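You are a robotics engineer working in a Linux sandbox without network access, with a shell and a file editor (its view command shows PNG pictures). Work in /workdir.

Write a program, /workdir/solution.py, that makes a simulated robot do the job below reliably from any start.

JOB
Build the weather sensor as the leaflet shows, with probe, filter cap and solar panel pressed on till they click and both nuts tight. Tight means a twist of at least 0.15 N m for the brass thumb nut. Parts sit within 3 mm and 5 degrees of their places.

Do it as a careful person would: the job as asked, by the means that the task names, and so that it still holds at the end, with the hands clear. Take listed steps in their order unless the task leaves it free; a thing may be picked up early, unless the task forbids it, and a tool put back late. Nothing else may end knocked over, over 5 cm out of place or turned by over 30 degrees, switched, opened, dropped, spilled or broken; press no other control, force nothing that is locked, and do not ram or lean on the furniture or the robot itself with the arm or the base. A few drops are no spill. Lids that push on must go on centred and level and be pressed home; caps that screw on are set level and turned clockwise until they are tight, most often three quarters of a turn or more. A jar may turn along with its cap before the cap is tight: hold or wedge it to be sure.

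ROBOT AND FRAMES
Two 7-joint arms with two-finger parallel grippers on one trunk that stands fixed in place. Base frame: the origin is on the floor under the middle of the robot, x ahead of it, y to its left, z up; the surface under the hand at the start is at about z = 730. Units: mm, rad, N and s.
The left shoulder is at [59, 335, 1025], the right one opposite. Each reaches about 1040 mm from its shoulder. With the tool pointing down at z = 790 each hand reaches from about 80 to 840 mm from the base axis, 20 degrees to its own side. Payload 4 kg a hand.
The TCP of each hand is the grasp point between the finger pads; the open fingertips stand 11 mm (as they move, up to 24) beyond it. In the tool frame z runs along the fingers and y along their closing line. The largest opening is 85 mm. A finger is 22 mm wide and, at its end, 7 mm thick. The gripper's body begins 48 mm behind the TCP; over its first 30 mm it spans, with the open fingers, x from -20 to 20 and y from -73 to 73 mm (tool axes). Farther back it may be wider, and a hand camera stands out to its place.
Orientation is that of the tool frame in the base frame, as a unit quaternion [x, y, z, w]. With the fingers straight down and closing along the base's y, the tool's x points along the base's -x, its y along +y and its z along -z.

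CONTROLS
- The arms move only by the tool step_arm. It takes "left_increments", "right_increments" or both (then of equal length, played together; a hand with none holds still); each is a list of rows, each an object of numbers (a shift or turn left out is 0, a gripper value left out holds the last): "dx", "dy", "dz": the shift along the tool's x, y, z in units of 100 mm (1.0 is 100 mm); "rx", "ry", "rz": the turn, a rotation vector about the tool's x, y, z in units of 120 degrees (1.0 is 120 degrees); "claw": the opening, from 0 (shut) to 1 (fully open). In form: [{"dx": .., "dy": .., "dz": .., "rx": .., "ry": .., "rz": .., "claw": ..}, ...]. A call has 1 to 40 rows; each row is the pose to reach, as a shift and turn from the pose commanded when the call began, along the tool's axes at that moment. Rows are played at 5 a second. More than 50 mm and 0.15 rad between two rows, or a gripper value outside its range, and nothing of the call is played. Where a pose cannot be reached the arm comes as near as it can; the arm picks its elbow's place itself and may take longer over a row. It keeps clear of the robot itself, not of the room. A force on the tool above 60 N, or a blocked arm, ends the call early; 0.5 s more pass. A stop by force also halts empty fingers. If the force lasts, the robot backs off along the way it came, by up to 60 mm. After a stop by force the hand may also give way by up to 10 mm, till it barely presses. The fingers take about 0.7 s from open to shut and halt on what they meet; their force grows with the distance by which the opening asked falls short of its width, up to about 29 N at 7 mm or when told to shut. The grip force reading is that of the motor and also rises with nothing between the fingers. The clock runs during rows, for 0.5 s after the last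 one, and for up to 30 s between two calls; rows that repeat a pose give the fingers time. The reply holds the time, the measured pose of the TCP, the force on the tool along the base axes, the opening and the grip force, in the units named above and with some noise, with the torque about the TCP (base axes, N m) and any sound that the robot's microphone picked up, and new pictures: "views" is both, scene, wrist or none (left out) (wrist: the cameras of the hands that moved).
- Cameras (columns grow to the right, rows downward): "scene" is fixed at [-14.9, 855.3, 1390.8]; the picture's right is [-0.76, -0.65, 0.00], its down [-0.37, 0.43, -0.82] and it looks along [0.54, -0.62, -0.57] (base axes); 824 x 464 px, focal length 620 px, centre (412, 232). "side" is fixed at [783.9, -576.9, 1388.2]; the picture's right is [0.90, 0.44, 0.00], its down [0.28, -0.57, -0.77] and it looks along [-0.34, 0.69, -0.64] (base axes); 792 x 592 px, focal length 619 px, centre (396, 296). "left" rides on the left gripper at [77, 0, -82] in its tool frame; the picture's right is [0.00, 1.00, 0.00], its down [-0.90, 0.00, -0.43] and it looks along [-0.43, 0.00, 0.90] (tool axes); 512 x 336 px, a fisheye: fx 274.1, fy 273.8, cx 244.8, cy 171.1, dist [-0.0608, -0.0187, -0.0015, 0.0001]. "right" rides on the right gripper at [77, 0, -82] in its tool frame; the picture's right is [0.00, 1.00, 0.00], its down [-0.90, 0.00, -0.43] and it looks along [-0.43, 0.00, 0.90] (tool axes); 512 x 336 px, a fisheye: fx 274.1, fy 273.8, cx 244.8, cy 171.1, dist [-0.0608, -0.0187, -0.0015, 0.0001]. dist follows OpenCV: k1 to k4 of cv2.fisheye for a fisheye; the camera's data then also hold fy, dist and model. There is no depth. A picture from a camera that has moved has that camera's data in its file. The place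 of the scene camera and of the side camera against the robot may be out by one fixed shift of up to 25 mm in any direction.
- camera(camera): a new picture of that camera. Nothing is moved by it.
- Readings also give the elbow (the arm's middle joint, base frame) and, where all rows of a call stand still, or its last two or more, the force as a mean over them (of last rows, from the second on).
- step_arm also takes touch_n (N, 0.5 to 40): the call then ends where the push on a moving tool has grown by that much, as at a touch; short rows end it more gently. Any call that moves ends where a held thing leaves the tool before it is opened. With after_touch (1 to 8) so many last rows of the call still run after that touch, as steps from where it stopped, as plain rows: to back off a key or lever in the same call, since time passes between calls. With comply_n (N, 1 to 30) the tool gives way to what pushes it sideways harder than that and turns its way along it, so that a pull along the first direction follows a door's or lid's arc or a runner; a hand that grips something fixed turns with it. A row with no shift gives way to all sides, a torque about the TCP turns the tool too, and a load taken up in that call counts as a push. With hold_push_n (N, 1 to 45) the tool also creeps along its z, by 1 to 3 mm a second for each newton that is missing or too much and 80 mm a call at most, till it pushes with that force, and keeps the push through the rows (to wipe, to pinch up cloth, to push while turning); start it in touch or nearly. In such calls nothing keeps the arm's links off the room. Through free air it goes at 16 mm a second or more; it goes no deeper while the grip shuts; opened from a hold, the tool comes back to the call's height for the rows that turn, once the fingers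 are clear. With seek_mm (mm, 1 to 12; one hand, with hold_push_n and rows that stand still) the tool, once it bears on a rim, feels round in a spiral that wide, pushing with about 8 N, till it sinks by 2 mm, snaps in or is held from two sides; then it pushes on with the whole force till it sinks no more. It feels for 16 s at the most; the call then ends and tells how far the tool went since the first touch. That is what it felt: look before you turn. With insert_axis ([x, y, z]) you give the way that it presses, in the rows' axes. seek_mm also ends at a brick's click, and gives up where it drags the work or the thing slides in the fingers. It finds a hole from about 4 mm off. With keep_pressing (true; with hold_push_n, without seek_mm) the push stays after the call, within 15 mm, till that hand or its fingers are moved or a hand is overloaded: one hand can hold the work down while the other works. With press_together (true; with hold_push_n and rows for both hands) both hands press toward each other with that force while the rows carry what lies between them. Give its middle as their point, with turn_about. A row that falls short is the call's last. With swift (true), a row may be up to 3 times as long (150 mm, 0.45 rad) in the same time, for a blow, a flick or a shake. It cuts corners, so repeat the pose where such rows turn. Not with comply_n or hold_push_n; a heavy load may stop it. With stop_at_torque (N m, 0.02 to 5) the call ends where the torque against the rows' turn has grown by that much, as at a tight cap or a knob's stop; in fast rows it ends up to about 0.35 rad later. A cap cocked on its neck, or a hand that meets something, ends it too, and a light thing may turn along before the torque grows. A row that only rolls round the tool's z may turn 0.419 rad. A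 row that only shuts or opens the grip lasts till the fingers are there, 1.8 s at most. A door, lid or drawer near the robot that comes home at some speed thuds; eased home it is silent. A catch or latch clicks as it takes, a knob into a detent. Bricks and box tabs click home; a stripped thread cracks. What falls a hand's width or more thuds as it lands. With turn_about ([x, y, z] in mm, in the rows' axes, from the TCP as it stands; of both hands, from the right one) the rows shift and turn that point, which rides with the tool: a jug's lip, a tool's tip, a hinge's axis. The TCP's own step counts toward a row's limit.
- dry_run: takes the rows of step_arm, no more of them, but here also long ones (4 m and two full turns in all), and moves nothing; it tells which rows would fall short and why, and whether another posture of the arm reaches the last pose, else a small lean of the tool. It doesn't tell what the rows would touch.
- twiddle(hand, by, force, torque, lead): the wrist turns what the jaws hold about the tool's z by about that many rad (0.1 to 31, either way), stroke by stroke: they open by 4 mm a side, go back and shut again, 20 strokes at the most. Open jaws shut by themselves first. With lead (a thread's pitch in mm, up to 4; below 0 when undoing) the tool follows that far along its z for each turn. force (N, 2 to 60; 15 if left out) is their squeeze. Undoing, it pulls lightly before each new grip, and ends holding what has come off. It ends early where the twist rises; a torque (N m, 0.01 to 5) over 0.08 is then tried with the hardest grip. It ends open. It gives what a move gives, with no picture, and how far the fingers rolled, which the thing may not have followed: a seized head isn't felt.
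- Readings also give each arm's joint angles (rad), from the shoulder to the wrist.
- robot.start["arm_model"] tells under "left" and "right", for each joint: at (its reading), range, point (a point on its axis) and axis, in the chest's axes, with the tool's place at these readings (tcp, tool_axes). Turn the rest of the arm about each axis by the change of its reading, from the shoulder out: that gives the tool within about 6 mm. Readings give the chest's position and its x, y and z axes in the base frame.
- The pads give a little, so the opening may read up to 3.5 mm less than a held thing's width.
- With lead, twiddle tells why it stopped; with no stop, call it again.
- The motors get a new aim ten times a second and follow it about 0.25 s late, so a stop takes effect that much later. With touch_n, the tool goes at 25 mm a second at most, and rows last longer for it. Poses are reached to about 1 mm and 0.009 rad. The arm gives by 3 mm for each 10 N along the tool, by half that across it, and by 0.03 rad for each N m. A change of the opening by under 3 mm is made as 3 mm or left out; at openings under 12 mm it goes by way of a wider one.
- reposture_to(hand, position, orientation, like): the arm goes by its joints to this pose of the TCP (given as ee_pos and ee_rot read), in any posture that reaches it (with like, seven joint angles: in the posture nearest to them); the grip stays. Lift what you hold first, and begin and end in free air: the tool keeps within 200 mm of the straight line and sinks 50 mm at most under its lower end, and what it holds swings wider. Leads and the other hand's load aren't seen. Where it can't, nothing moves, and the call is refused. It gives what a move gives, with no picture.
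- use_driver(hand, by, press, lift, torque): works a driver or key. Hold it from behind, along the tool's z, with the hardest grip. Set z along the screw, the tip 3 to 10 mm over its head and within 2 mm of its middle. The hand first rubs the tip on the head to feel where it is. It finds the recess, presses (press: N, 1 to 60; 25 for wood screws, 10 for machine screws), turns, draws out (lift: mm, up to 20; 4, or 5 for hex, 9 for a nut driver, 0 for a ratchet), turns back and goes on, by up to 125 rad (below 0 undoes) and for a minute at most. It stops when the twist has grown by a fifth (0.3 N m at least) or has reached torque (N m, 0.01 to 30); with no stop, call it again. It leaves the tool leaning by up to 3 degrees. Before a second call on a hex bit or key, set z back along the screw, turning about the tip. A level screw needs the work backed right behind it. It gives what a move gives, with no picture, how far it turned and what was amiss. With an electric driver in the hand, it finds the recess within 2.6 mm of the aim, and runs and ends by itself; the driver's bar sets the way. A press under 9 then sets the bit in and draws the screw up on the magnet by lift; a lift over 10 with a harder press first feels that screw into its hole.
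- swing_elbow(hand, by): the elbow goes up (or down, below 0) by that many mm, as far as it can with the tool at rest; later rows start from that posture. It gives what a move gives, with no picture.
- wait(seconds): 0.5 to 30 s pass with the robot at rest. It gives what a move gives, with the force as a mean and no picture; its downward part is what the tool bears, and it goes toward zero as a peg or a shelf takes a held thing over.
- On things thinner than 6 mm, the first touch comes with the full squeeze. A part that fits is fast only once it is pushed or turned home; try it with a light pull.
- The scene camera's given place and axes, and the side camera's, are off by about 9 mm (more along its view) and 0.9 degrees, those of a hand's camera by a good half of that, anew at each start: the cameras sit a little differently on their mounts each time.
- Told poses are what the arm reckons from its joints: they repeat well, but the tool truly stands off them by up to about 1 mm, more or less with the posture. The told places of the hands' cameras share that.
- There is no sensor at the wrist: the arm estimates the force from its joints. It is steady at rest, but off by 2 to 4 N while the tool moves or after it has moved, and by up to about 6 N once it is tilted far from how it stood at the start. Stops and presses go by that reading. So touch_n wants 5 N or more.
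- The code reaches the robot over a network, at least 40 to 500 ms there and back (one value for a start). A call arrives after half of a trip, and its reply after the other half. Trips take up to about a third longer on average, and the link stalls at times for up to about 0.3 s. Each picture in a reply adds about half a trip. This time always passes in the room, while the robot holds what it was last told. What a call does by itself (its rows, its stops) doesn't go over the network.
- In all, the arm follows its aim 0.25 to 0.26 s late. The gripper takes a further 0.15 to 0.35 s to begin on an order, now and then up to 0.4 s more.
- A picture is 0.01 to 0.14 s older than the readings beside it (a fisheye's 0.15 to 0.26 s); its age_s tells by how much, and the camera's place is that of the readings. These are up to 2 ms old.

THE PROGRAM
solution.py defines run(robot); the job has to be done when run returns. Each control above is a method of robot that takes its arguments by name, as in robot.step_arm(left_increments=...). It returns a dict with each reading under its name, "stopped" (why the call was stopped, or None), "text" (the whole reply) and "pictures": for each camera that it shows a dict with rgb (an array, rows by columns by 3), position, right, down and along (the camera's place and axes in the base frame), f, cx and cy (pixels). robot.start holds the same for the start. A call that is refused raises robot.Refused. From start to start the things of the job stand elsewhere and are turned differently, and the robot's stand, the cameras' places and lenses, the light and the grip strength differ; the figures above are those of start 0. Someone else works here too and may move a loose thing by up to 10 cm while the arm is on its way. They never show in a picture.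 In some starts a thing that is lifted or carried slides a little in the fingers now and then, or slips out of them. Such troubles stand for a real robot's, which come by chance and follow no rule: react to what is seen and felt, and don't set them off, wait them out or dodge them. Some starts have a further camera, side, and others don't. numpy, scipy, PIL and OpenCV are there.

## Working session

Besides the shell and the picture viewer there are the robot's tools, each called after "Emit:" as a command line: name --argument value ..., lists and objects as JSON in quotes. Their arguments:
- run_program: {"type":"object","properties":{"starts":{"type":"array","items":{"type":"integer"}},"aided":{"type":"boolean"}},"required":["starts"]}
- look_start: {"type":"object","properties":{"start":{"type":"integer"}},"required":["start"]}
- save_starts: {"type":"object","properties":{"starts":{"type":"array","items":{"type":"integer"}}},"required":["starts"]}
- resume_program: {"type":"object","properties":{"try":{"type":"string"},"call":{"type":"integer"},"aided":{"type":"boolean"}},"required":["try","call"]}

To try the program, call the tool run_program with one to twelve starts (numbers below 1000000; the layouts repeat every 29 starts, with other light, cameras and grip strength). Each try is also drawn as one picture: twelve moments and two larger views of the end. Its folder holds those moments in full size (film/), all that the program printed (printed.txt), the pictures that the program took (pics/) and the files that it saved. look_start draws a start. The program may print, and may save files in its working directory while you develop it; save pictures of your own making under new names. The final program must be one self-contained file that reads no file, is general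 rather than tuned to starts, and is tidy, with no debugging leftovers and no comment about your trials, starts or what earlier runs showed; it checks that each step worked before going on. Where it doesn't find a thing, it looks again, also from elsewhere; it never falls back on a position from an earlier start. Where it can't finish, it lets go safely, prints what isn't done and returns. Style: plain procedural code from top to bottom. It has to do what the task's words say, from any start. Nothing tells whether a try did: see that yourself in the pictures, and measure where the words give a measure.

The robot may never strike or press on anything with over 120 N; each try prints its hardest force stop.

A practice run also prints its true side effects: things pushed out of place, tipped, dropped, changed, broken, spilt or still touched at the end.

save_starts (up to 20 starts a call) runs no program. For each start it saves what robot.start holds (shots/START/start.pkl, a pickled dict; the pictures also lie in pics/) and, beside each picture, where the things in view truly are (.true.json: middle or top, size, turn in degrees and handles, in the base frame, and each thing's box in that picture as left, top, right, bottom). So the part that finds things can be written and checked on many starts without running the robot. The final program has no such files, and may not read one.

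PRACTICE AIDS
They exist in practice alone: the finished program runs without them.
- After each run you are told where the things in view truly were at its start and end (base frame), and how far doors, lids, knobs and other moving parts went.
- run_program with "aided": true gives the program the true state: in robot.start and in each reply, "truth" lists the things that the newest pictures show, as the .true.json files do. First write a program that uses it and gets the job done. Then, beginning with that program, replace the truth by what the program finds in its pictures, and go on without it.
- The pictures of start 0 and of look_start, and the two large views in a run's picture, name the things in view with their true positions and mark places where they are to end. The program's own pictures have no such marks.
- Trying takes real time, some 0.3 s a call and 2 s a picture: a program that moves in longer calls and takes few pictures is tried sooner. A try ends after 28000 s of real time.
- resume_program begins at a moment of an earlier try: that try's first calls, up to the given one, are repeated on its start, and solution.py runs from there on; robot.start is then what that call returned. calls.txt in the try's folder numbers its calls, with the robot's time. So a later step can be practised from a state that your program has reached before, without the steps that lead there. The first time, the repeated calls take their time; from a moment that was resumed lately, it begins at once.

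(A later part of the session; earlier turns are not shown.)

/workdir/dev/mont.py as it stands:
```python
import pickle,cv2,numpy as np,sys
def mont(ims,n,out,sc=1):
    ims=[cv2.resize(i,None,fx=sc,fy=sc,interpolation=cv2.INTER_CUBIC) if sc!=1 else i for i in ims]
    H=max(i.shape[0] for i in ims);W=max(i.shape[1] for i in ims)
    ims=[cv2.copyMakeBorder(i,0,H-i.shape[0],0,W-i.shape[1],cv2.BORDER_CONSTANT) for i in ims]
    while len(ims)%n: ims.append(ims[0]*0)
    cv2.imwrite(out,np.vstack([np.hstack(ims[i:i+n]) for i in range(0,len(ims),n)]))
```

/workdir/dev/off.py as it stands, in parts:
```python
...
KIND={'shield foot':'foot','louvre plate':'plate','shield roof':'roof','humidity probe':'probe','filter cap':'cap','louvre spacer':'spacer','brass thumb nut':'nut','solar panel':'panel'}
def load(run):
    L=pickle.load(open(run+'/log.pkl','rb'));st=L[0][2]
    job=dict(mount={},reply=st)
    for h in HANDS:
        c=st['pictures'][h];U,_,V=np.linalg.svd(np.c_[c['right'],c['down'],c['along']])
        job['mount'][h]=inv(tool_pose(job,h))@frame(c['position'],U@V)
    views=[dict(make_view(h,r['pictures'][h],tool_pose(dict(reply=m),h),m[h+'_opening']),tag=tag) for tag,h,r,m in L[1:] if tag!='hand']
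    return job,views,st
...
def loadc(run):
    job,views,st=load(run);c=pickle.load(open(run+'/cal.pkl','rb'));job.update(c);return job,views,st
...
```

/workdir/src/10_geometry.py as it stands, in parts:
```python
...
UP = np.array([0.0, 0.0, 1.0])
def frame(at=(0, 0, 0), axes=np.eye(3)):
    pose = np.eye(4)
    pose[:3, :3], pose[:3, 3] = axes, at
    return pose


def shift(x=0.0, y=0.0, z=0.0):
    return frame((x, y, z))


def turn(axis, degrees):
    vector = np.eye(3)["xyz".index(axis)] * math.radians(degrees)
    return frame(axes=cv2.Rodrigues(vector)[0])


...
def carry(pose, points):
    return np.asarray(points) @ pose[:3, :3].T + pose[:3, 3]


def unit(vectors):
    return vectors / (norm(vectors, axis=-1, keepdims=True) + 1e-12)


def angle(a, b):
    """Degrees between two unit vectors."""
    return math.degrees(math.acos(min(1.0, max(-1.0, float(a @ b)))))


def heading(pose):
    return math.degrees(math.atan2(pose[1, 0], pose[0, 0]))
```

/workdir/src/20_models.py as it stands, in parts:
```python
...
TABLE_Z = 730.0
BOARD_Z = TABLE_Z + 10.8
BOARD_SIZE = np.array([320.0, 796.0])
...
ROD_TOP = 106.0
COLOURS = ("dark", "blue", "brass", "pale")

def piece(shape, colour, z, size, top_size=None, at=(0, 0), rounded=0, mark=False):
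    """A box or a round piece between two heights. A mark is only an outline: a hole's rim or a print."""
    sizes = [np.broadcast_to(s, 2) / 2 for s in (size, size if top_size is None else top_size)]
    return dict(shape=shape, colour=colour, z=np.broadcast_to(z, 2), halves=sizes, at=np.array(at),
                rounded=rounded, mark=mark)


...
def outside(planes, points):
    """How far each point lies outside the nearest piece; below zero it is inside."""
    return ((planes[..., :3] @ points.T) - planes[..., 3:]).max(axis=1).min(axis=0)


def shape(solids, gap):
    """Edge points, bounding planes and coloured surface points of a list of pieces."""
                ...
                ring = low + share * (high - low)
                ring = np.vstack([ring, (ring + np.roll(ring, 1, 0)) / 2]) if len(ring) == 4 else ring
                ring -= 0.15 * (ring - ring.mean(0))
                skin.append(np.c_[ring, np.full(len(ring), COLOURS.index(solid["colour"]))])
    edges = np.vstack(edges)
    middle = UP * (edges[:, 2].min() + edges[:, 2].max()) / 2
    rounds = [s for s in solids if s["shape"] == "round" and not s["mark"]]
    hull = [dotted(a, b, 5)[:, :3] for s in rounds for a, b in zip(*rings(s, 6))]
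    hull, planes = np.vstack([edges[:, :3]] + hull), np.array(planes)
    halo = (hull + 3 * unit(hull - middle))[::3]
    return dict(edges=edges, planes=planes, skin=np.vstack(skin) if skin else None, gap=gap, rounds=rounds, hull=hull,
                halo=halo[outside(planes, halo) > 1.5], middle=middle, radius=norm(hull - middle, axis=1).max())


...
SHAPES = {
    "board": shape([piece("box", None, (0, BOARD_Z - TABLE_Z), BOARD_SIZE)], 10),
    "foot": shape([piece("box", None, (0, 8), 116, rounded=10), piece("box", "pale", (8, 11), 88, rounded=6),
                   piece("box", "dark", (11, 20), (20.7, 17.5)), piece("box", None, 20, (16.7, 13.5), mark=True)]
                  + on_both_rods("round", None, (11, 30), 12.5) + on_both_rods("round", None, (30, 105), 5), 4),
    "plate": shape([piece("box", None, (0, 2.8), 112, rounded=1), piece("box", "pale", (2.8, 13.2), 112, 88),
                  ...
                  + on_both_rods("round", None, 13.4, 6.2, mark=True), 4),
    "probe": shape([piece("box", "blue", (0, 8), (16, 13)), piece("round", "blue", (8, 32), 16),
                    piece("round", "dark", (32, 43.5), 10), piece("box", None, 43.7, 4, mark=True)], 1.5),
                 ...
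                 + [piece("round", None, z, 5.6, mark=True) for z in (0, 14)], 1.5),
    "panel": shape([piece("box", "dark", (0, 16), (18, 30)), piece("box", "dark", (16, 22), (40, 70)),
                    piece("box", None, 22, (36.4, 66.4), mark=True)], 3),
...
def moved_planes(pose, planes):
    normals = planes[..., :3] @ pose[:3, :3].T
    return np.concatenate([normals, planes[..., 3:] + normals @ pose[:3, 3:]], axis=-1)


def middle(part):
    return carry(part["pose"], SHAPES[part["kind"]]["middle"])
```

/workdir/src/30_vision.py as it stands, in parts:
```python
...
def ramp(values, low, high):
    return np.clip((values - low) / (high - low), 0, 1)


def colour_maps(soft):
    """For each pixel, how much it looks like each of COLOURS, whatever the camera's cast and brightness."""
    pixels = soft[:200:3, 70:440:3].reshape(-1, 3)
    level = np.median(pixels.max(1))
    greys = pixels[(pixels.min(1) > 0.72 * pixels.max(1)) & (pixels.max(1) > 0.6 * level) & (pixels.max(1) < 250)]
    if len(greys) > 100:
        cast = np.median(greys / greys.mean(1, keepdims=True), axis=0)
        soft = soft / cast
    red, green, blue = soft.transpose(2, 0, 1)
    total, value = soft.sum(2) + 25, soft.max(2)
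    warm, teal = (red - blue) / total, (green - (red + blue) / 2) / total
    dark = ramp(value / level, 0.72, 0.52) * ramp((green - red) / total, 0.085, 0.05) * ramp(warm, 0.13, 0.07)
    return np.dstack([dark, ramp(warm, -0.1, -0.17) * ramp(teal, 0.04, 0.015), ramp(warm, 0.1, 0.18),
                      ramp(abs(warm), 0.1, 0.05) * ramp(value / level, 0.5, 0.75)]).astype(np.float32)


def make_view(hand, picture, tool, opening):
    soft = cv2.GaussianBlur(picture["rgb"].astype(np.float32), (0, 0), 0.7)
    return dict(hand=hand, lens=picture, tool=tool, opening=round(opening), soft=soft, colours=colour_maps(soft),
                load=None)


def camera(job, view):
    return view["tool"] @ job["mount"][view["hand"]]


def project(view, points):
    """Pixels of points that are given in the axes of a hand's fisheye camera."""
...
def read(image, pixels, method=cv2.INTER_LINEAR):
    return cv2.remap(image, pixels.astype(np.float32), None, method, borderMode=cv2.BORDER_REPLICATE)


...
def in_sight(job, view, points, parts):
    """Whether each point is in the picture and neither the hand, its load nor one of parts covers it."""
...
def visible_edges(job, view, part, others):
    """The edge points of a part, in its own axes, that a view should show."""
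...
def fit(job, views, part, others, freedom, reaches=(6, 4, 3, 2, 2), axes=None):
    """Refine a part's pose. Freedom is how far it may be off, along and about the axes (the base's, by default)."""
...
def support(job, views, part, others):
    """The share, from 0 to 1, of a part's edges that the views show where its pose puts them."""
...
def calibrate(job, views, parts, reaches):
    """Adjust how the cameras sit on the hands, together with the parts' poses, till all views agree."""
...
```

View /workdir/tmp/a.png

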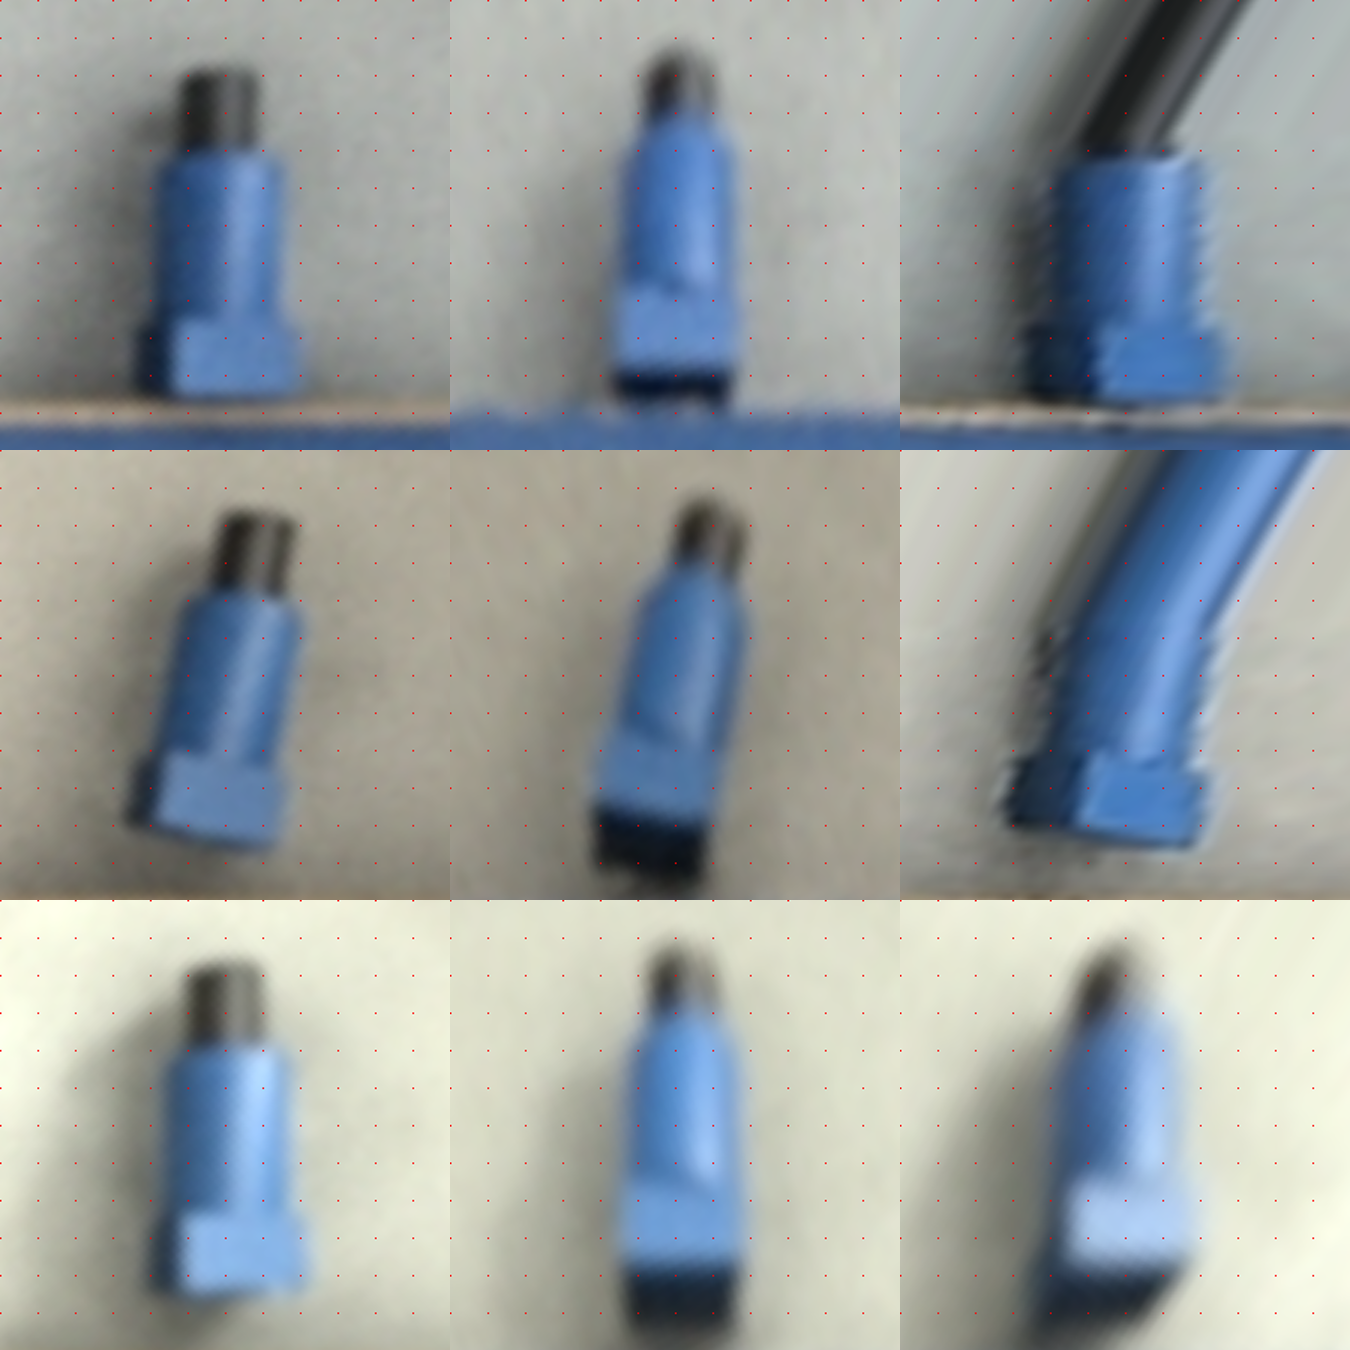

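```bash
cd /workdir && python - <<'E'
s=open('src/20_models.py').read()
s=s.replace('''    hull, planes = np.vstack([edges[:, :3]] + hull), np.array(planes)
    halo = (hull + 3 * unit(hull - middle))[::3]
    return dict(edges=edges, planes=planes, skin=np.vstack(skin) if skin else None, gap=gap, rounds=rounds, hull=hull,
                halo=halo[outside(planes, halo) > 1.5], middle=middle, radius=norm(hull - middle, axis=1).max())''',
'''    hull = np.vstack([edges[:, :3]] + hull)
    return dict(edges=edges, planes=np.array(planes), skin=np.vstack(skin) if skin else None, gap=gap, rounds=rounds,
                hull=hull, middle=middle, radius=norm(hull - middle, axis=1).max())''')
s=s.replace('("dark", "blue", "brass", "pale")','("grey", "blue", "brass")').replace('"pale"','"grey"')
s=s.replace('piece("box", "blue", (0, 8), (16, 13)), piece("round", "blue", (8, 32), 16)','piece("box", "blue", (0, 10), (16, 12.5)), piece("round", "blue", (10, 32), 16)')
s=s.replace('piece("box", "dark", (0, 16), (18, 30)), piece("box", "dark", (16, 22), (40, 70))','piece("box", None, (0, 16), (18, 30)), piece("box", None, (16, 22), (40, 70))')
s=s.replace('"dark"','"grey"')
open('src/20_models.py','w').write(s)
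s=open('src/30_vision.py').read()
a=s.index('    total, value = ');b=s.index('def make_view')
s=s[:a]+'''    total = soft.sum(2) + 25
    warm, teal = (red - blue) / total, (green - (red + blue) / 2) / total
    hues = np.dstack([ramp(abs(warm), 0.15, 0.08), ramp(warm, -0.08, -0.15), ramp(warm, 0.07, 0.15)])
    return (hues * np.where(warm < 0, ramp(teal, 0.045, 0.02), 1)[..., None]).astype(np.float32)


'''+s[b:]
open('src/30_vision.py','w').write(s)
E
cat > src/40_finding.py <<'E'
# ---------------------------------------------------------------- finding the parts

PITCH = 2.0
SQUARES = ("foot", "roof", "plate")
LOOSE = [6, 6, 3, 0.3, 0.3, 0.3]
STANDING = [10, 10, 0.05, 0.0005, 0.0005, 0.3]
SURE, DOUBTFUL = 0.5, 0.3


def grid(centre, size, pitch=PITCH):
    spans = [c + np.arange(-s / 2, s / 2, pitch) for c, s in zip(centre[:2], np.broadcast_to(size, 2))]
    return np.dstack(np.meshgrid(*spans, [centre[2]], indexing="ij"))


def ground(parts, points):
    """The height of the highest surface, of the table or of one of the parts, at each point's x and y."""
    flat = points.reshape(-1, 3)[:, :2]
    heights = np.full(len(flat), TABLE_Z)
    for part in parts:
        near = norm(flat - middle(part)[:2], axis=1) < SHAPES[part["kind"]]["radius"] + 5
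        planes = moved_planes(part["pose"], SHAPES[part["kind"]]["planes"]) + [0, 0, 1e-9, 0]
        crossing = (planes[..., 3:] - planes[..., :2] @ flat[near].T) / planes[..., 2:3]
        top = np.where(planes[..., 2:3] > 0, crossing, np.inf).min(1)
        bottom = np.where(planes[..., 2:3] < 0, crossing, -np.inf).max(1)
        heights[near] = np.maximum(heights[near], np.where(top > bottom, top, 0).max(0))
    return heights.reshape(points.shape[:-1])


def clearance(parts, points):
    """How far each point is from the nearest of the parts."""
    gaps = np.full(len(points), 40.0)
    for part in parts:
        form = SHAPES[part["kind"]]
        near = norm(points - middle(part), axis=1) < form["radius"] + 40
        gaps[near] = np.minimum(gaps[near], outside(moved_planes(part["pose"], form["planes"]), points[near]))
    return gaps


def colours_at(view, pixels):
    return read(view["colours"], pixels)


def edges_at(view, pixels):
    """Cosine and sine of twice an edge's direction, scaled by how clear the edge is."""
    by_x, by_y = np.gradient(read(view["soft"], pixels), axis=(0, 1))
    faint = 7 * norm(np.gradient(pixels, axis=0), axis=2, keepdims=True)
    strength = (by_x ** 2 + by_y ** 2).sum(2, keepdims=True)
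    return np.dstack([(by_y ** 2 - by_x ** 2).sum(2), -2 * (by_x * by_y).sum(2)]) / (strength + faint ** 2)


def contrast_at(view, pixels, width):
    """How much each place differs in colour from what lies around it."""
    image = read(view["soft"], pixels).astype(np.uint8)
    around = cv2.medianBlur(image, 2 * round(1.5 * width / PITCH) + 1)
    return ramp(norm(np.log((image + 20.0) / (around + 20.0)), axis=2, keepdims=True), 0.1, 0.6)


def overhead(job, views, area, parts, reader):
    """Blend what reader takes from each view into a map of a level area; near views count most."""
    coarse = area[2::5, 2::5]
    total, weights = 0, 0.02
    for view in views:
        seen = in_sight(job, view, coarse.reshape(-1, 3), parts).reshape(coarse.shape[:2])
        seen = cv2.resize(cv2.erode(seen.astype(np.float32), None), area.shape[1::-1])
        local = carry(inv(camera(job, view)), area).astype(np.float32)
        weight = (seen * (250 / norm(local, axis=2)) ** 4)[..., None]
        total, weights = total + weight * reader(view, project(view, local)), weights + weight
    return total / weights


def peaks(scores, apart, count):
    """Indices (layer, row, column) of the highest scores that lie some mm apart."""
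    best = scores.max(0)
    rows, columns = np.indices(best.shape)
    for _ in range(count):
        row, column = np.unravel_index(best.argmax(), best.shape)
        yield scores[:, row, column].argmax(), row, column
        best = np.where(np.hypot(rows - row, columns - column) * PITCH < apart, -1, best)


def find_board(job, views):
    area = grid((650, 50, BOARD_Z), (900, 1700))
    blue = overhead(job, views, area, [], colours_at)[..., COLOURS.index("blue")]
    scores = cv2.blur(np.minimum(blue, 0.3), (BOARD_SIZE[::-1] / PITCH).astype(int))
    _, row, column = next(peaks(cv2.GaussianBlur(scores, (0, 0), 4)[None], 0, 1))
    return dict(kind="board", pose=shift(*area[row, column, :2], TABLE_Z))


def nearest_views(job, views, point, others, count=4):
    around = point + 8 * np.vstack([np.eye(3), -np.eye(3)[:2]])
    showing = [view for view in views if in_sight(job, view, around, others).mean() > 0.5]
    return sorted(showing, key=lambda view: norm(camera(job, view)[:3, 3] - point))[:count]


def square_guesses(job, views, kind, area, others):
    """Groups of poses, one group for each place where the pictures show the outline of a square part."""
    edge_map = cv2.GaussianBlur(overhead(job, views, area, others, edges_at), (0, 0), 1.5)
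    outline = SHAPES[kind]["edges"][SHAPES[kind]["edges"][:, 2] == 0]
    yaws, scores = range(0, 90, 5), []
    for yaw in yaws:
        cells = (carry(turn("z", yaw), outline[:, :3]) / PITCH).round().astype(int) + 45
        x, y, _ = carry(turn("z", yaw), outline[:, 3:]).T
        kernels = np.zeros((2, 91, 91))
        kernels[:, cells[:, 0], cells[:, 1]] = x * x - y * y, 2 * x * y
        scores.append(sum(cv2.filter2D(edge_map[..., i], -1, kernels[i], borderType=0) for i in (0, 1)))
    for layer, row, column in peaks(np.array(scores), 50, 7):
        yield [frame(area[row, column] - 2 * UP) @ turn("z", yaws[layer] + quarter) for quarter in (0, 90)]


def spots(job, views, area, others):
    """Places where something small stands out from the board or the table, the plainest first."""
    found = []
    for width, heights, count in ((45, (5, 20), 6), (14, (0, 10, 20, 38), 45)):
        scores = []
        for height in heights:
            contrast = overhead(job, views, area + height * UP, others, functools.partial(contrast_at, width=width))
            inner, outer = (cv2.GaussianBlur(contrast ** 2, (0, 0), width * share / PITCH) for share in (0.2, 0.8))
            scores.append(inner - 1.3 * outer)
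        found += [(width, area[row, column] + heights[layer] * UP)
                  for layer, row, column in peaks(np.array(scores), width + 2, count) if scores[layer][row, column] > 0.05]
    return found


@functools.cache
def attitudes(kind):
    """The ways that a small part may stand, lean or lie."""
    spins = (0, 90) if kind in ("probe", "panel") else (0,)
    tilts = {"panel": (0, 25, 50, 90, 180), "probe": (0, 70, 90, 110), "spacer": (0, 30, 60, 90),
             "cap": (0, 30, 60, 90, 120, 180), "nut": (0, 25, 50, 90, 130, 155, 180)}[kind]
    step = 10 if kind == "panel" else 20
    return [[turn("z", yaw) @ turn("y", tilt) @ turn("z", spin) @ frame(-SHAPES[kind]["middle"])
             for yaw in range(0, 360 if tilt % 180 else spins[-1] + 1, step) for spin in spins] for tilt in tilts]


def resting_guesses(job, views, kind, at, others):
    """The poses, resting on what lies near a spot, in which a small part's edges best match the pictures'."""
    form = SHAPES[kind]
    area = grid(at, 160, 1.0)
    heights = ground(others, area).astype(np.float32)
    blur = max(1.0, form["radius"] / 18)
    maps = [cv2.GaussianBlur(edges_at(view, project(view, carry(inv(camera(job, view)), area))), (0, 0), blur)
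            for view in views]
    places = grid(at, 44 if kind in ("probe", "panel") else 20, 2 * blur).reshape(-1, 3)
    guesses = []
    for turns in attitudes(kind):
        tried = []
        for pose in turns:
            hull = carry(pose, form["hull"][::3])
            under = read(heights, (places[:, None] + hull - area[0, 0])[..., 1::-1]) - hull[:, 2]
            places[:, 2] = np.minimum(under.max(1), np.quantile(under, 0.85, axis=1) + 4)
            matches, count = 0, 20
            for view, edge_map in zip(views, maps):
                eye = camera(job, view)[:3, 3]
                edges = visible_edges(job, view, dict(kind=kind, pose=frame(at) @ pose), [])[::2]
                if len(edges):
                    rays = places[:, None] + carry(pose, edges[:, :3]) - eye
                    cells = eye + rays * (at[2] - eye[2]) / rays[..., 2:] - area[0, 0]
                    along = carry(pose, edges[:, 3:])
                    x, y, _ = unit(along - along[:, 2:] * (at - eye) / (at - eye)[2]).T
                    matches += (read(edge_map, cells[..., 1::-1]) * np.c_[x * x - y * y, 2 * x * y]).sum((1, 2))
                    count += len(edges)
            tried.append((np.max(matches) / count, frame(places[np.argmax(matches)]) @ pose))
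        guesses += sorted(tried, key=lambda guess: -guess[0])[:2]
    return [pose for _, pose in sorted(guesses, key=lambda guess: -guess[0])[:5]]


def hue(job, views, part, others):
    """The share of a part's surface that has its colour in the views."""
    skin = SHAPES[part["kind"]]["skin"]
    if skin is None:
        return 1.0
    points, shares = carry(part["pose"], skin[:, :3]), []
    for view in views:
        colours = colours_at(view, project(view, carry(inv(camera(job, view)), points))[None])[0]
        shares.extend(colours[np.arange(len(skin)), skin[:, 3].astype(int)][in_sight(job, view, points, others)])
    return sum(shares) / max(len(shares), 1)


def score(job, views, part, others):
    return support(job, views, part, others) * ramp(hue(job, views, part, others), 0.2, 0.7)


def settle(job, views, part, others):
    """Fit a part freely; if it seems to stand flat, fit it so. The result has a score."""
    part = fit(job, views, part, others, LOOSE, (6, 4, 3, 2, 2) if part["kind"] in SQUARES else (3, 3, 2, 2, 1.5))
    hull = carry(part["pose"], SHAPES[part["kind"]]["hull"])
    afloat = (hull[:, 2] - ground(others, hull)).min()
    part["score"] = score(job, views, part, others) * (0.85 if afloat > 2.5 or hull[:, 2].min() < TABLE_Z - 2.5 else 1)
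    level = min((TABLE_Z, BOARD_Z), key=lambda z: abs(z - part["pose"][2, 3]))
    if angle(part["pose"][:3, 2], UP) < 20 and abs(level - part["pose"][2, 3]) < 5:
        flat = dict(part, pose=shift(*middle(part)[:2], level) @ turn("z", heading(part["pose"])))
        flat = fit(job, views, flat, others, STANDING, (3, 2, 1.5))
        flat["score"] = 1.1 * score(job, views, flat, others)
        part = max(part, flat, key=lambda fitted: fitted["score"])
    return part


def find(job, views, wanted, area, others):
    """Parts of the wanted kinds and counts, as far as the views show them in an area."""
    found, places = [], None
    for kind, count in wanted.items():
        known = others + found
        if kind in SQUARES:
            groups = square_guesses(job, views, kind, area, known)
        else:
            places = spots(job, views, area, known) if places is None else places
            groups = spot_guesses(job, views, kind, places, known)
        best = []
        for poses in groups:
            near = nearest_views(job, views, poses[0][:3, 3] + 12 * UP, known)
            part = max((settle(job, near, dict(kind=kind, pose=pose), known) for pose in poses), key=lambda p: p["score"])
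            best = sorted(best + [part], key=lambda p: -p["score"])
            best = [p for i, p in enumerate(best) if clearance(known[1:] + best[:i], middle(p)[None])[0] > 3]
            if sum(p["score"] > SURE for p in best) >= count + EXTRA:
                break
        LOG[kind] = best
        found += [part for part in best[:count] if part["score"] > DOUBTFUL]
    return found


def spot_guesses(job, views, kind, places, others):
    """Groups of poses, one group for each spot that has the size and the colour of a small part."""
    for width, at in places:
        near = nearest_views(job, views, at, others, 3)
        if near and (width > 30) == (kind == "panel") and clearance(others[1:], at[None])[0] > 3:
            brass = np.mean([colours_at(view, project(view, carry(inv(camera(job, view)), grid(at, 10))))[..., 2]
                             for view in near])
            if brass > 0.25 if kind in ("nut", "cap") else brass < 0.5:
                yield resting_guesses(job, near, kind, at, others)

EXTRA=0;LOG={}
E
cat > dev/t4.py <<'E'
exec(open('/workdir/dev/off.py').read())
EXTRA=int(sys.argv[3])
for run in sorted(glob.glob('runs/00[56]_*'))[int(sys.argv[1])::int(sys.argv[2])]:
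    job,views,st=load(run)
    t=time.time()
    b=job['board']=find_board(job,views)
    calibrate(job,views,[b],(14,14,10,8,6,4,3,2))
    area=grid(np.r_[b['pose'][:2,3]+[-20,20],BOARD_Z],(480,1040));print(run)
    parts=find(job,views,dict(foot=1,roof=1,plate=3),area,[b])
    calibrate(job,views,parts,(8,6,6,4,4,3,3,2,2,2))
    b.update(fit(job,views,b,parts,STANDING));t1=time.time()
    parts+=find(job,views,dict(panel=1,nut=2,cap=1,probe=1,spacer=6),area,[b]+parts)
    pickle.dump(dict(mount=job['mount'],board=b,parts=parts),open(run+'/cal.pkl','wb'))
    print('%.0f %.0f'%(t1-t,time.time()-t1),b['pose'][:3,3].round(1),round(heading(b['pose']),2),[round(float(support(job,nearest_views(job,views,middle(p),[]),p,[])),2) for p in parts[:5]])
    for kind,n in dict(panel=1,nut=2,cap=1,probe=1,spacer=6).items():
        out=''
        for i,f in enumerate(LOG[kind][:n+1]):
            T=min(st['truth'],key=lambda t:norm(middle(f)-t['centre']));d=norm(middle(f)-T['centre'])
            out+=(' ||' if i==n else '')+' [%s%.0f t%.0f/%d %.2f]'%(('' if KIND[T['name']]==kind else KIND[T['name']]) if d<15 else '-',d,angle(f['pose'][:3,2],UP),T['tilt'],f['score'])
        print(' ',kind,out,end='')
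    print()
E
python dev/t4.py 0 4 5 > tmp/o1.txt & python dev/t4.py 1 4 5 > tmp/o2.txt; wait; cat tmp/o1.txt tmp/o2.txt
```

```text
runs/005_start0
15 103 [622.4 134.7 729.9] -0.24 [0.67, 0.61, 0.7, 0.67, 0.71]
  panel  [-53 t89/0 0.17] || [-28 t37/51 0.15]  nut  [2 t26/0 0.51] [6 t51/0 0.30] || [cap6 t53/0 0.08]  cap  [-17 t27/0 0.12] || [8 t86/0 0.10]  probe  [11 t0/0 0.19] || [-30 t118/0 0.17]  spacer  [1 t0/0 0.69] [3 t28/0 0.31] [-26 t48/51 0.25] [-201 t28/0 0.23] [-128 t90/0 0.22] [-157 t0/0 0.22] || [11 t29/0 0.21]
runs/006_start37
15 104 [620.6  85.2 730. ] -0.07 [0.65, 0.64, 0.68, 0.68, 0.68]
  panel  [-105 t28/0 0.23] || [-49 t51/0 0.21]  nut  [3 t46/0 0.28] [10 t57/0 0.19] || [cap4 t44/0 0.17]  cap  [nut7 t45/0 0.22] || [nut12 t119/0 0.13]  probe  [-68 t101/0 0.23] || [-71 t88/0 0.19]  spacer  [1 t0/0 0.49] [-26 t61/25 0.30] [-31 t35/0 0.28] [-68 t95/0 0.26] [-161 t28/0 0.23] [-123 t91/0 0.23] || [-35 t36/0 0.21]
runs/006_start45
14 97 [622.   86.  729.9] -0.16 [0.65, 0.65, 0.66, 0.66, 0.49]
  panel  [-182 t24/0 0.18] || [-41 t91/0 0.17]  nut  [5 t38/0 0.27] [cap2 t153/0 0.05]  cap  [2 t29/0 0.30] || [nut9 t122/0 0.12]  probe  [-22 t82/0 0.22] || [-58 t90/0 0.16]  spacer  [1 t0/0 0.54] [0 t0/0 0.42] [-26 t70/0 0.27] [-103 t75/0 0.24] [-137 t23/0 0.23] [-117 t85/0 0.23] || [-80 t100/6 0.22]
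runs/006_start57
13 100 [721.2  85.5 730. ] -0.01 [0.58, 0.61, 0.54, 0.66, 0.34]
  panel  [-21 t24/0 0.27] || [-71 t0/0 0.24]  nut  [cap4 t22/0 0.12] [9 t135/0 0.09]  cap  [nut5 t33/0 0.33] || [5 t30/0 0.26]  probe  [-155 t64/0 0.16] || [-74 t87/0 0.16]  spacer  [1 t0/0 0.57] [3 t55/90 0.37] [-130 t65/0 0.27] [-140 t3/0 0.22] [-27 t89/0 0.21] [-29 t91/0 0.21] || [-32 t90/0 0.20]
runs/006_start30
16 90 [671.5  34.9 730.1] -0.15 [0.65, 0.62, 0.78, 0.75, 0.65]
  panel  [-54 t89/0 0.18] || [-133 t18/0 0.11]  nut  [10 t82/0 0.16] [cap4 t47/90 0.14] || [9 t160/0 0.07]  cap  [5 t126/90 0.17] || [nut7 t31/0 0.17]  probe  [2 t0/0 0.51] || [-82 t108/7 0.16]  spacer  [1 t0/0 0.76] [3 t1/0 0.66] [3 t3/0 0.56] [-124 t32/0 0.31] [6 t27/0 0.29] [-125 t87/0 0.27] || [-152 t68/0 0.26]
runs/006_start38
15 99 [671.8  85.2 729.8] -0.12 [0.67, 0.68, 0.8, 0.68, 0.38]
  panel  [-63 t0/0 0.25] || [cap8 t29/0 0.22]  nut  [1 t0/0 0.75] [5 t43/0 0.28] || [cap5 t48/0 0.07]  cap  [3 t21/0 0.40] || [nut7 t33/0 0.15]  probe  [1 t0/0 0.52] || [-44 t115/0 0.14]  spacer  [0 t0/0 0.61] [2 t0/0 0.60] [1 t0/0 0.54] [-207 t23/0 0.33] [-98 t30/0 0.31] [-230 t23/0 0.27] || [-27 t88/7 0.25]
runs/006_start49
13 88 [621.   85.  730.1] 0.02 [0.65, 0.64, 0.73, 0.7, 0.63]
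  panel  [-70 t0/0 0.18] || [-47 t26/0 0.16]  nut  [1 t0/0 0.72] [5 t44/180 0.20] || [cap4 t90/90 0.16]  cap  [6 t51/90 0.22] || [-20 t26/0 0.15]  probe  [-67 t111/0 0.27] || [-67 t113/0 0.20]  spacer  [5 t26/0 0.28] [-170 t27/0 0.26] [3 t39/90 0.24] [-134 t44/0 0.23] [3 t30/0 0.21] [-35 t89/0 0.21] || [-36 t94/0 0.21]
```

```bash
cd /workdir && sed -i 's/along = carry(pose, edges\[:, 3:\])/along = edges[:, 3:] @ pose[:3, :3].T/' src/40_finding.py && (python dev/t4.py 0 2 0 > tmp/o1.txt & python dev/t4.py 1 2 0 > tmp/o2.txt; wait; cat tmp/o1.txt tmp/o2.txt)
```

```text
runs/005_start0
13 32 [622.4 134.7 729.9] -0.24 [0.67, 0.61, 0.7, 0.67, 0.71]
  panel  [13 t49/51 0.37] || [-66 t56/0 0.34]  nut  [2 t0/0 0.84] [2 t0/0 0.68] || [cap4 t93/0 0.23]  cap  [1 t0/0 0.53]  probe  [0 t0/0 0.50] || [-16 t85/0 0.25]  spacer  [1 t0/0 0.77] [1 t0/0 0.70] [1 t0/0 0.69] [0 t0/0 0.68] [1 t0/0 0.65] [0 t0/0 0.63]
runs/006_start32
10 74 [670.9 136.4 730.1] 0.12 [0.59, 0.67, 0.74, 0.72, 0.63]
  panel  [-37 t92/0 0.37] || [-72 t96/0 0.35]  nut  [0 t0/0 0.82] [0 t0/0 0.76] || [cap5 t49/0 0.13]  cap  [1 t0/0 0.75]  probe  [8 t1/0 0.40] || [-82 t104/8 0.25]  spacer  [0 t0/0 0.71] [1 t0/0 0.70] [1 t0/0 0.65] [1 t0/0 0.64] [1 t0/0 0.62] [1 t0/0 0.58] || [-63 t60/0 0.39]
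runs/006_start37
13 84 [620.6  85.2 730. ] -0.07 [0.65, 0.64, 0.68, 0.68, 0.68]
  panel  [-55 t90/0 0.33] || [-67 t53/0 0.30]  nut  [1 t0/0 0.81] [1 t0/0 0.81] || [cap2 t25/0 0.13]  cap  [1 t0/0 0.66]  probe  [1 t0/0 0.40] || [-70 t109/0 0.29]  spacer  [1 t0/0 0.64] [1 t0/0 0.63] [1 t0/0 0.61] [1 t0/0 0.58] [1 t0/0 0.56] [1 t0/0 0.49] || [-121 t61/0 0.41]
runs/006_start41
8 51 [721.7 235.3 729.9] -0.08 [0.62, 0.61, 0.76, 0.63, 0.31]
  panel  [-92 t54/32 0.32] || [-56 t91/0 0.31]  nut  [2 t0/12 0.68] [1 t32/32 0.59] || [cap4 t21/0 0.19]  cap  [2 t1/0 0.75]  probe  [2 t1/0 0.54] || [spacer13 t0/0 0.14]  spacer  [1 t0/0 0.62] [1 t0/0 0.54] [-26 t97/0 0.53] [1 t0/0 0.53] [1 t0/0 0.50] [1 t0/0 0.50] || [1 t0/0 0.49]
runs/006_start45
12 87 [622.   86.  729.9] -0.16 [0.65, 0.65, 0.66, 0.66, 0.35]
  panel  [-141 t49/0 0.36] || [-70 t54/90 0.35]  nut  [1 t0/0 0.72] [cap1 t137/0 0.07]  cap  [1 t0/0 0.66]  probe  [2 t92/90 0.49] || [-16 t95/0 0.28]  spacer  [1 t0/0 0.67] [1 t0/0 0.64] [1 t0/0 0.59] [1 t0/0 0.57] [1 t0/0 0.51] [0 t0/0 0.43] || [-130 t69/0 0.41]
runs/006_start50
9 37 [620.5  85.9 729.8] -0.02 [0.67, 0.68, 0.66, 0.62, 0.66]
  panel  [-96 t54/0 0.37] || [-101 t92/90 0.37]  nut  [1 t0/0 0.80] [1 t0/0 0.73]  cap  [1 t95/90 0.58] || [-18 t42/0 0.39]  probe  [2 t91/90 0.50] || [-16 t89/0 0.19]  spacer  [1 t0/0 0.81] [1 t0/0 0.78] [1 t0/0 0.67] [1 t0/0 0.61] [1 t0/0 0.60] [-156 t61/0 0.44] || [1 t0/0 0.42]
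runs/006_start57
11 91 [721.2  85.5 730. ] -0.01 [0.58, 0.61, 0.54, 0.66, 0.33]
  panel  [-170 t50/0 0.34] || [-82 t54/0 0.31]  nut  [0 t0/0 0.79] [cap5 t46/0 0.11]  cap  [1 t0/0 0.68]  probe  [2 t91/90 0.47] || [-20 t69/0 0.20]  spacer  [2 t88/90 0.65] [1 t0/0 0.53] [1 t90/90 0.52] [1 t0/0 0.51] [0 t0/0 0.48] [-67 t64/0 0.45] || [1 t0/0 0.45]
runs/006_start30
10 36 [671.5  34.9 730.1] -0.15 [0.65, 0.62, 0.78, 0.75, 0.65]
  panel  [-42 t93/0 0.32] || [-128 t49/0 0.22]  nut  [1 t0/0 0.72] [1 t0/0 0.69] || [cap3 t4/90 0.33]  cap  [3 t93/90 0.47] || [nut11 t110/0 0.21]  probe  [2 t0/0 0.51] || [-62 t106/0 0.21]  spacer  [1 t0/0 0.78] [3 t1/0 0.66] [-70 t72/0 0.63] [1 t0/0 0.60] [3 t2/0 0.58] [3 t3/0 0.56] || [0 t0/0 0.49]
runs/006_start34
10 93 [621.5 134.3 730. ] -0.13 [0.69, 0.69, 0.73, 0.65, 0.4]
  panel  [-77 t56/0 0.30] || [-44 t23/0 0.27]  nut  [1 t0/0 0.80] [cap4 t29/0 0.19]  cap  [1 t0/0 0.77]  probe  [1 t0/0 0.43] || [-18 t70/0 0.41]  spacer  [1 t88/90 0.70] [1 t0/0 0.68] [1 t0/0 0.66] [0 t0/0 0.65] [2 t1/0 0.62] [-144 t61/0 0.45] || [0 t1/0 0.42]
runs/006_start38
10 38 [671.8  85.2 729.8] -0.12 [0.67, 0.68, 0.8, 0.32, 0.71]
  panel  [-65 t54/0 0.32] || [cap9 t175/0 0.24]  nut  [1 t0/0 0.78] [1 t0/0 0.75] || [cap4 t27/0 0.09]  cap  [1 t0/0 0.74]  probe  [1 t0/0 0.52] || [-17 t107/0 0.19]  spacer  [1 t0/0 0.72] [0 t0/0 0.61] [1 t0/0 0.60] [1 t0/0 0.53] [1 t0/0 0.52] [1 t0/0 0.45] || [-22 t96/7 0.43]
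runs/006_start42
8 71 [620.4 184.7 729.8] 0.04 [0.66, 0.67, 0.64, 0.69, 0.69]
  panel  [-100 t86/0 0.55] || [-109 t50/0 0.41]  nut  [1 t0/0 0.75] [1 t33/34 0.68] || [cap2 t21/0 0.14]  cap  [0 t0/0 0.79]  probe  [1 t0/0 0.43] || [-27 t87/0 0.34]  spacer  [0 t0/0 0.66] [0 t0/0 0.65] [0 t0/0 0.62] [0 t0/0 0.60] [-106 t93/0 0.58] [1 t0/0 0.54] || [-68 t55/0 0.10]
runs/006_start49
9 70 [621.   85.  730.1] 0.02 [0.65, 0.64, 0.73, 0.7, 0.63]
  panel  [-90 t53/0 0.38] || [-73 t94/0 0.32]  nut  [1 t0/0 0.73] [2 t177/180 0.54]  cap  [1 t92/90 0.41] || [nut13 t118/0 0.21]  probe  [1 t0/0 0.40] || [-15 t91/0 0.24]  spacer  [0 t0/0 0.67] [1 t0/0 0.66] [0 t0/0 0.66] [1 t0/0 0.61] [2 t90/90 0.60] [0 t0/0 0.57] || [-152 t91/0 0.30]
runs/006_start55
8 38 [620.9  85.4 729.8] 0.08 [0.64, 0.65, 0.72, 0.67, 0.64]
  panel  [-68 t91/0 0.36] || [-49 t94/0 0.36]  nut  [0 t0/0 0.84] [1 t54/52 0.64] || [cap2 t151/0 0.07]  cap  [1 t0/0 0.70]  probe  [0 t0/0 0.60] || [-17 t91/0 0.21]  spacer  [0 t0/0 0.81] [0 t0/0 0.65] [0 t0/0 0.65] [0 t0/0 0.64] [0 t0/0 0.63] [0 t0/0 0.52] || [-71 t89/0 0.33]
```

```bash
cd /workdir && python - <<'E'
s=open('src/40_finding.py').read()
s=s.replace('''    return ramp(norm(np.log((image + 20.0) / (around + 20.0)), axis=2, keepdims=True), 0.1, 0.6)''','''    ratio = np.log((image + 20.0) / (around + 20.0))
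    shade = ratio.mean(2, keepdims=True)
    return ramp(np.hypot(shade, 2.5 * norm(ratio - shade, axis=2, keepdims=True)), 0.08, 0.45)''')
open('src/40_finding.py','w').write(s)
E
cat > dev/t7.py <<'E'
exec(open('/workdir/dev/off.py').read())
ims=[]
for run in ['runs/006_start45','runs/006_start30','runs/006_start42','runs/005_start0']:
    job,views,st=loadc(run);b=job['board'];others=[b]+job['parts'][:5]
    area=grid(np.r_[b['pose'][:2,3]+[-20,20],BOARD_Z],(480,1040))
    im=overhead(job,views,area,others,lambda v,p:read(v['soft'],p)).astype(np.uint8)[...,::-1].copy()
    for p in job['parts'][5:]:
        c=((middle(p)-area[0,0])/2).astype(int);cv2.circle(im,(c[1],c[0]),9 if p['kind']!='panel' else 20,(0,0,255))
    ims.append(im)
    S=spots(job,views,area,others)
    for w,h in ((45,20),(14,5)):
        c=overhead(job,views,area+h*UP,others,functools.partial(contrast_at,width=w));im=np.repeat((c**2*255).astype(np.uint8),3,2)
        for i,at in enumerate([at for ww,at in S if ww==w]):
            c=((at-area[0,0])/2).astype(int);cv2.putText(im,str(i),(c[1]+3,c[0]),0,.35,(0,255,255))
        ims.append(im)
mont(ims,3,'tmp/a.png',1.2)
E
python dev/t7.py
```

```text
(no output)
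```

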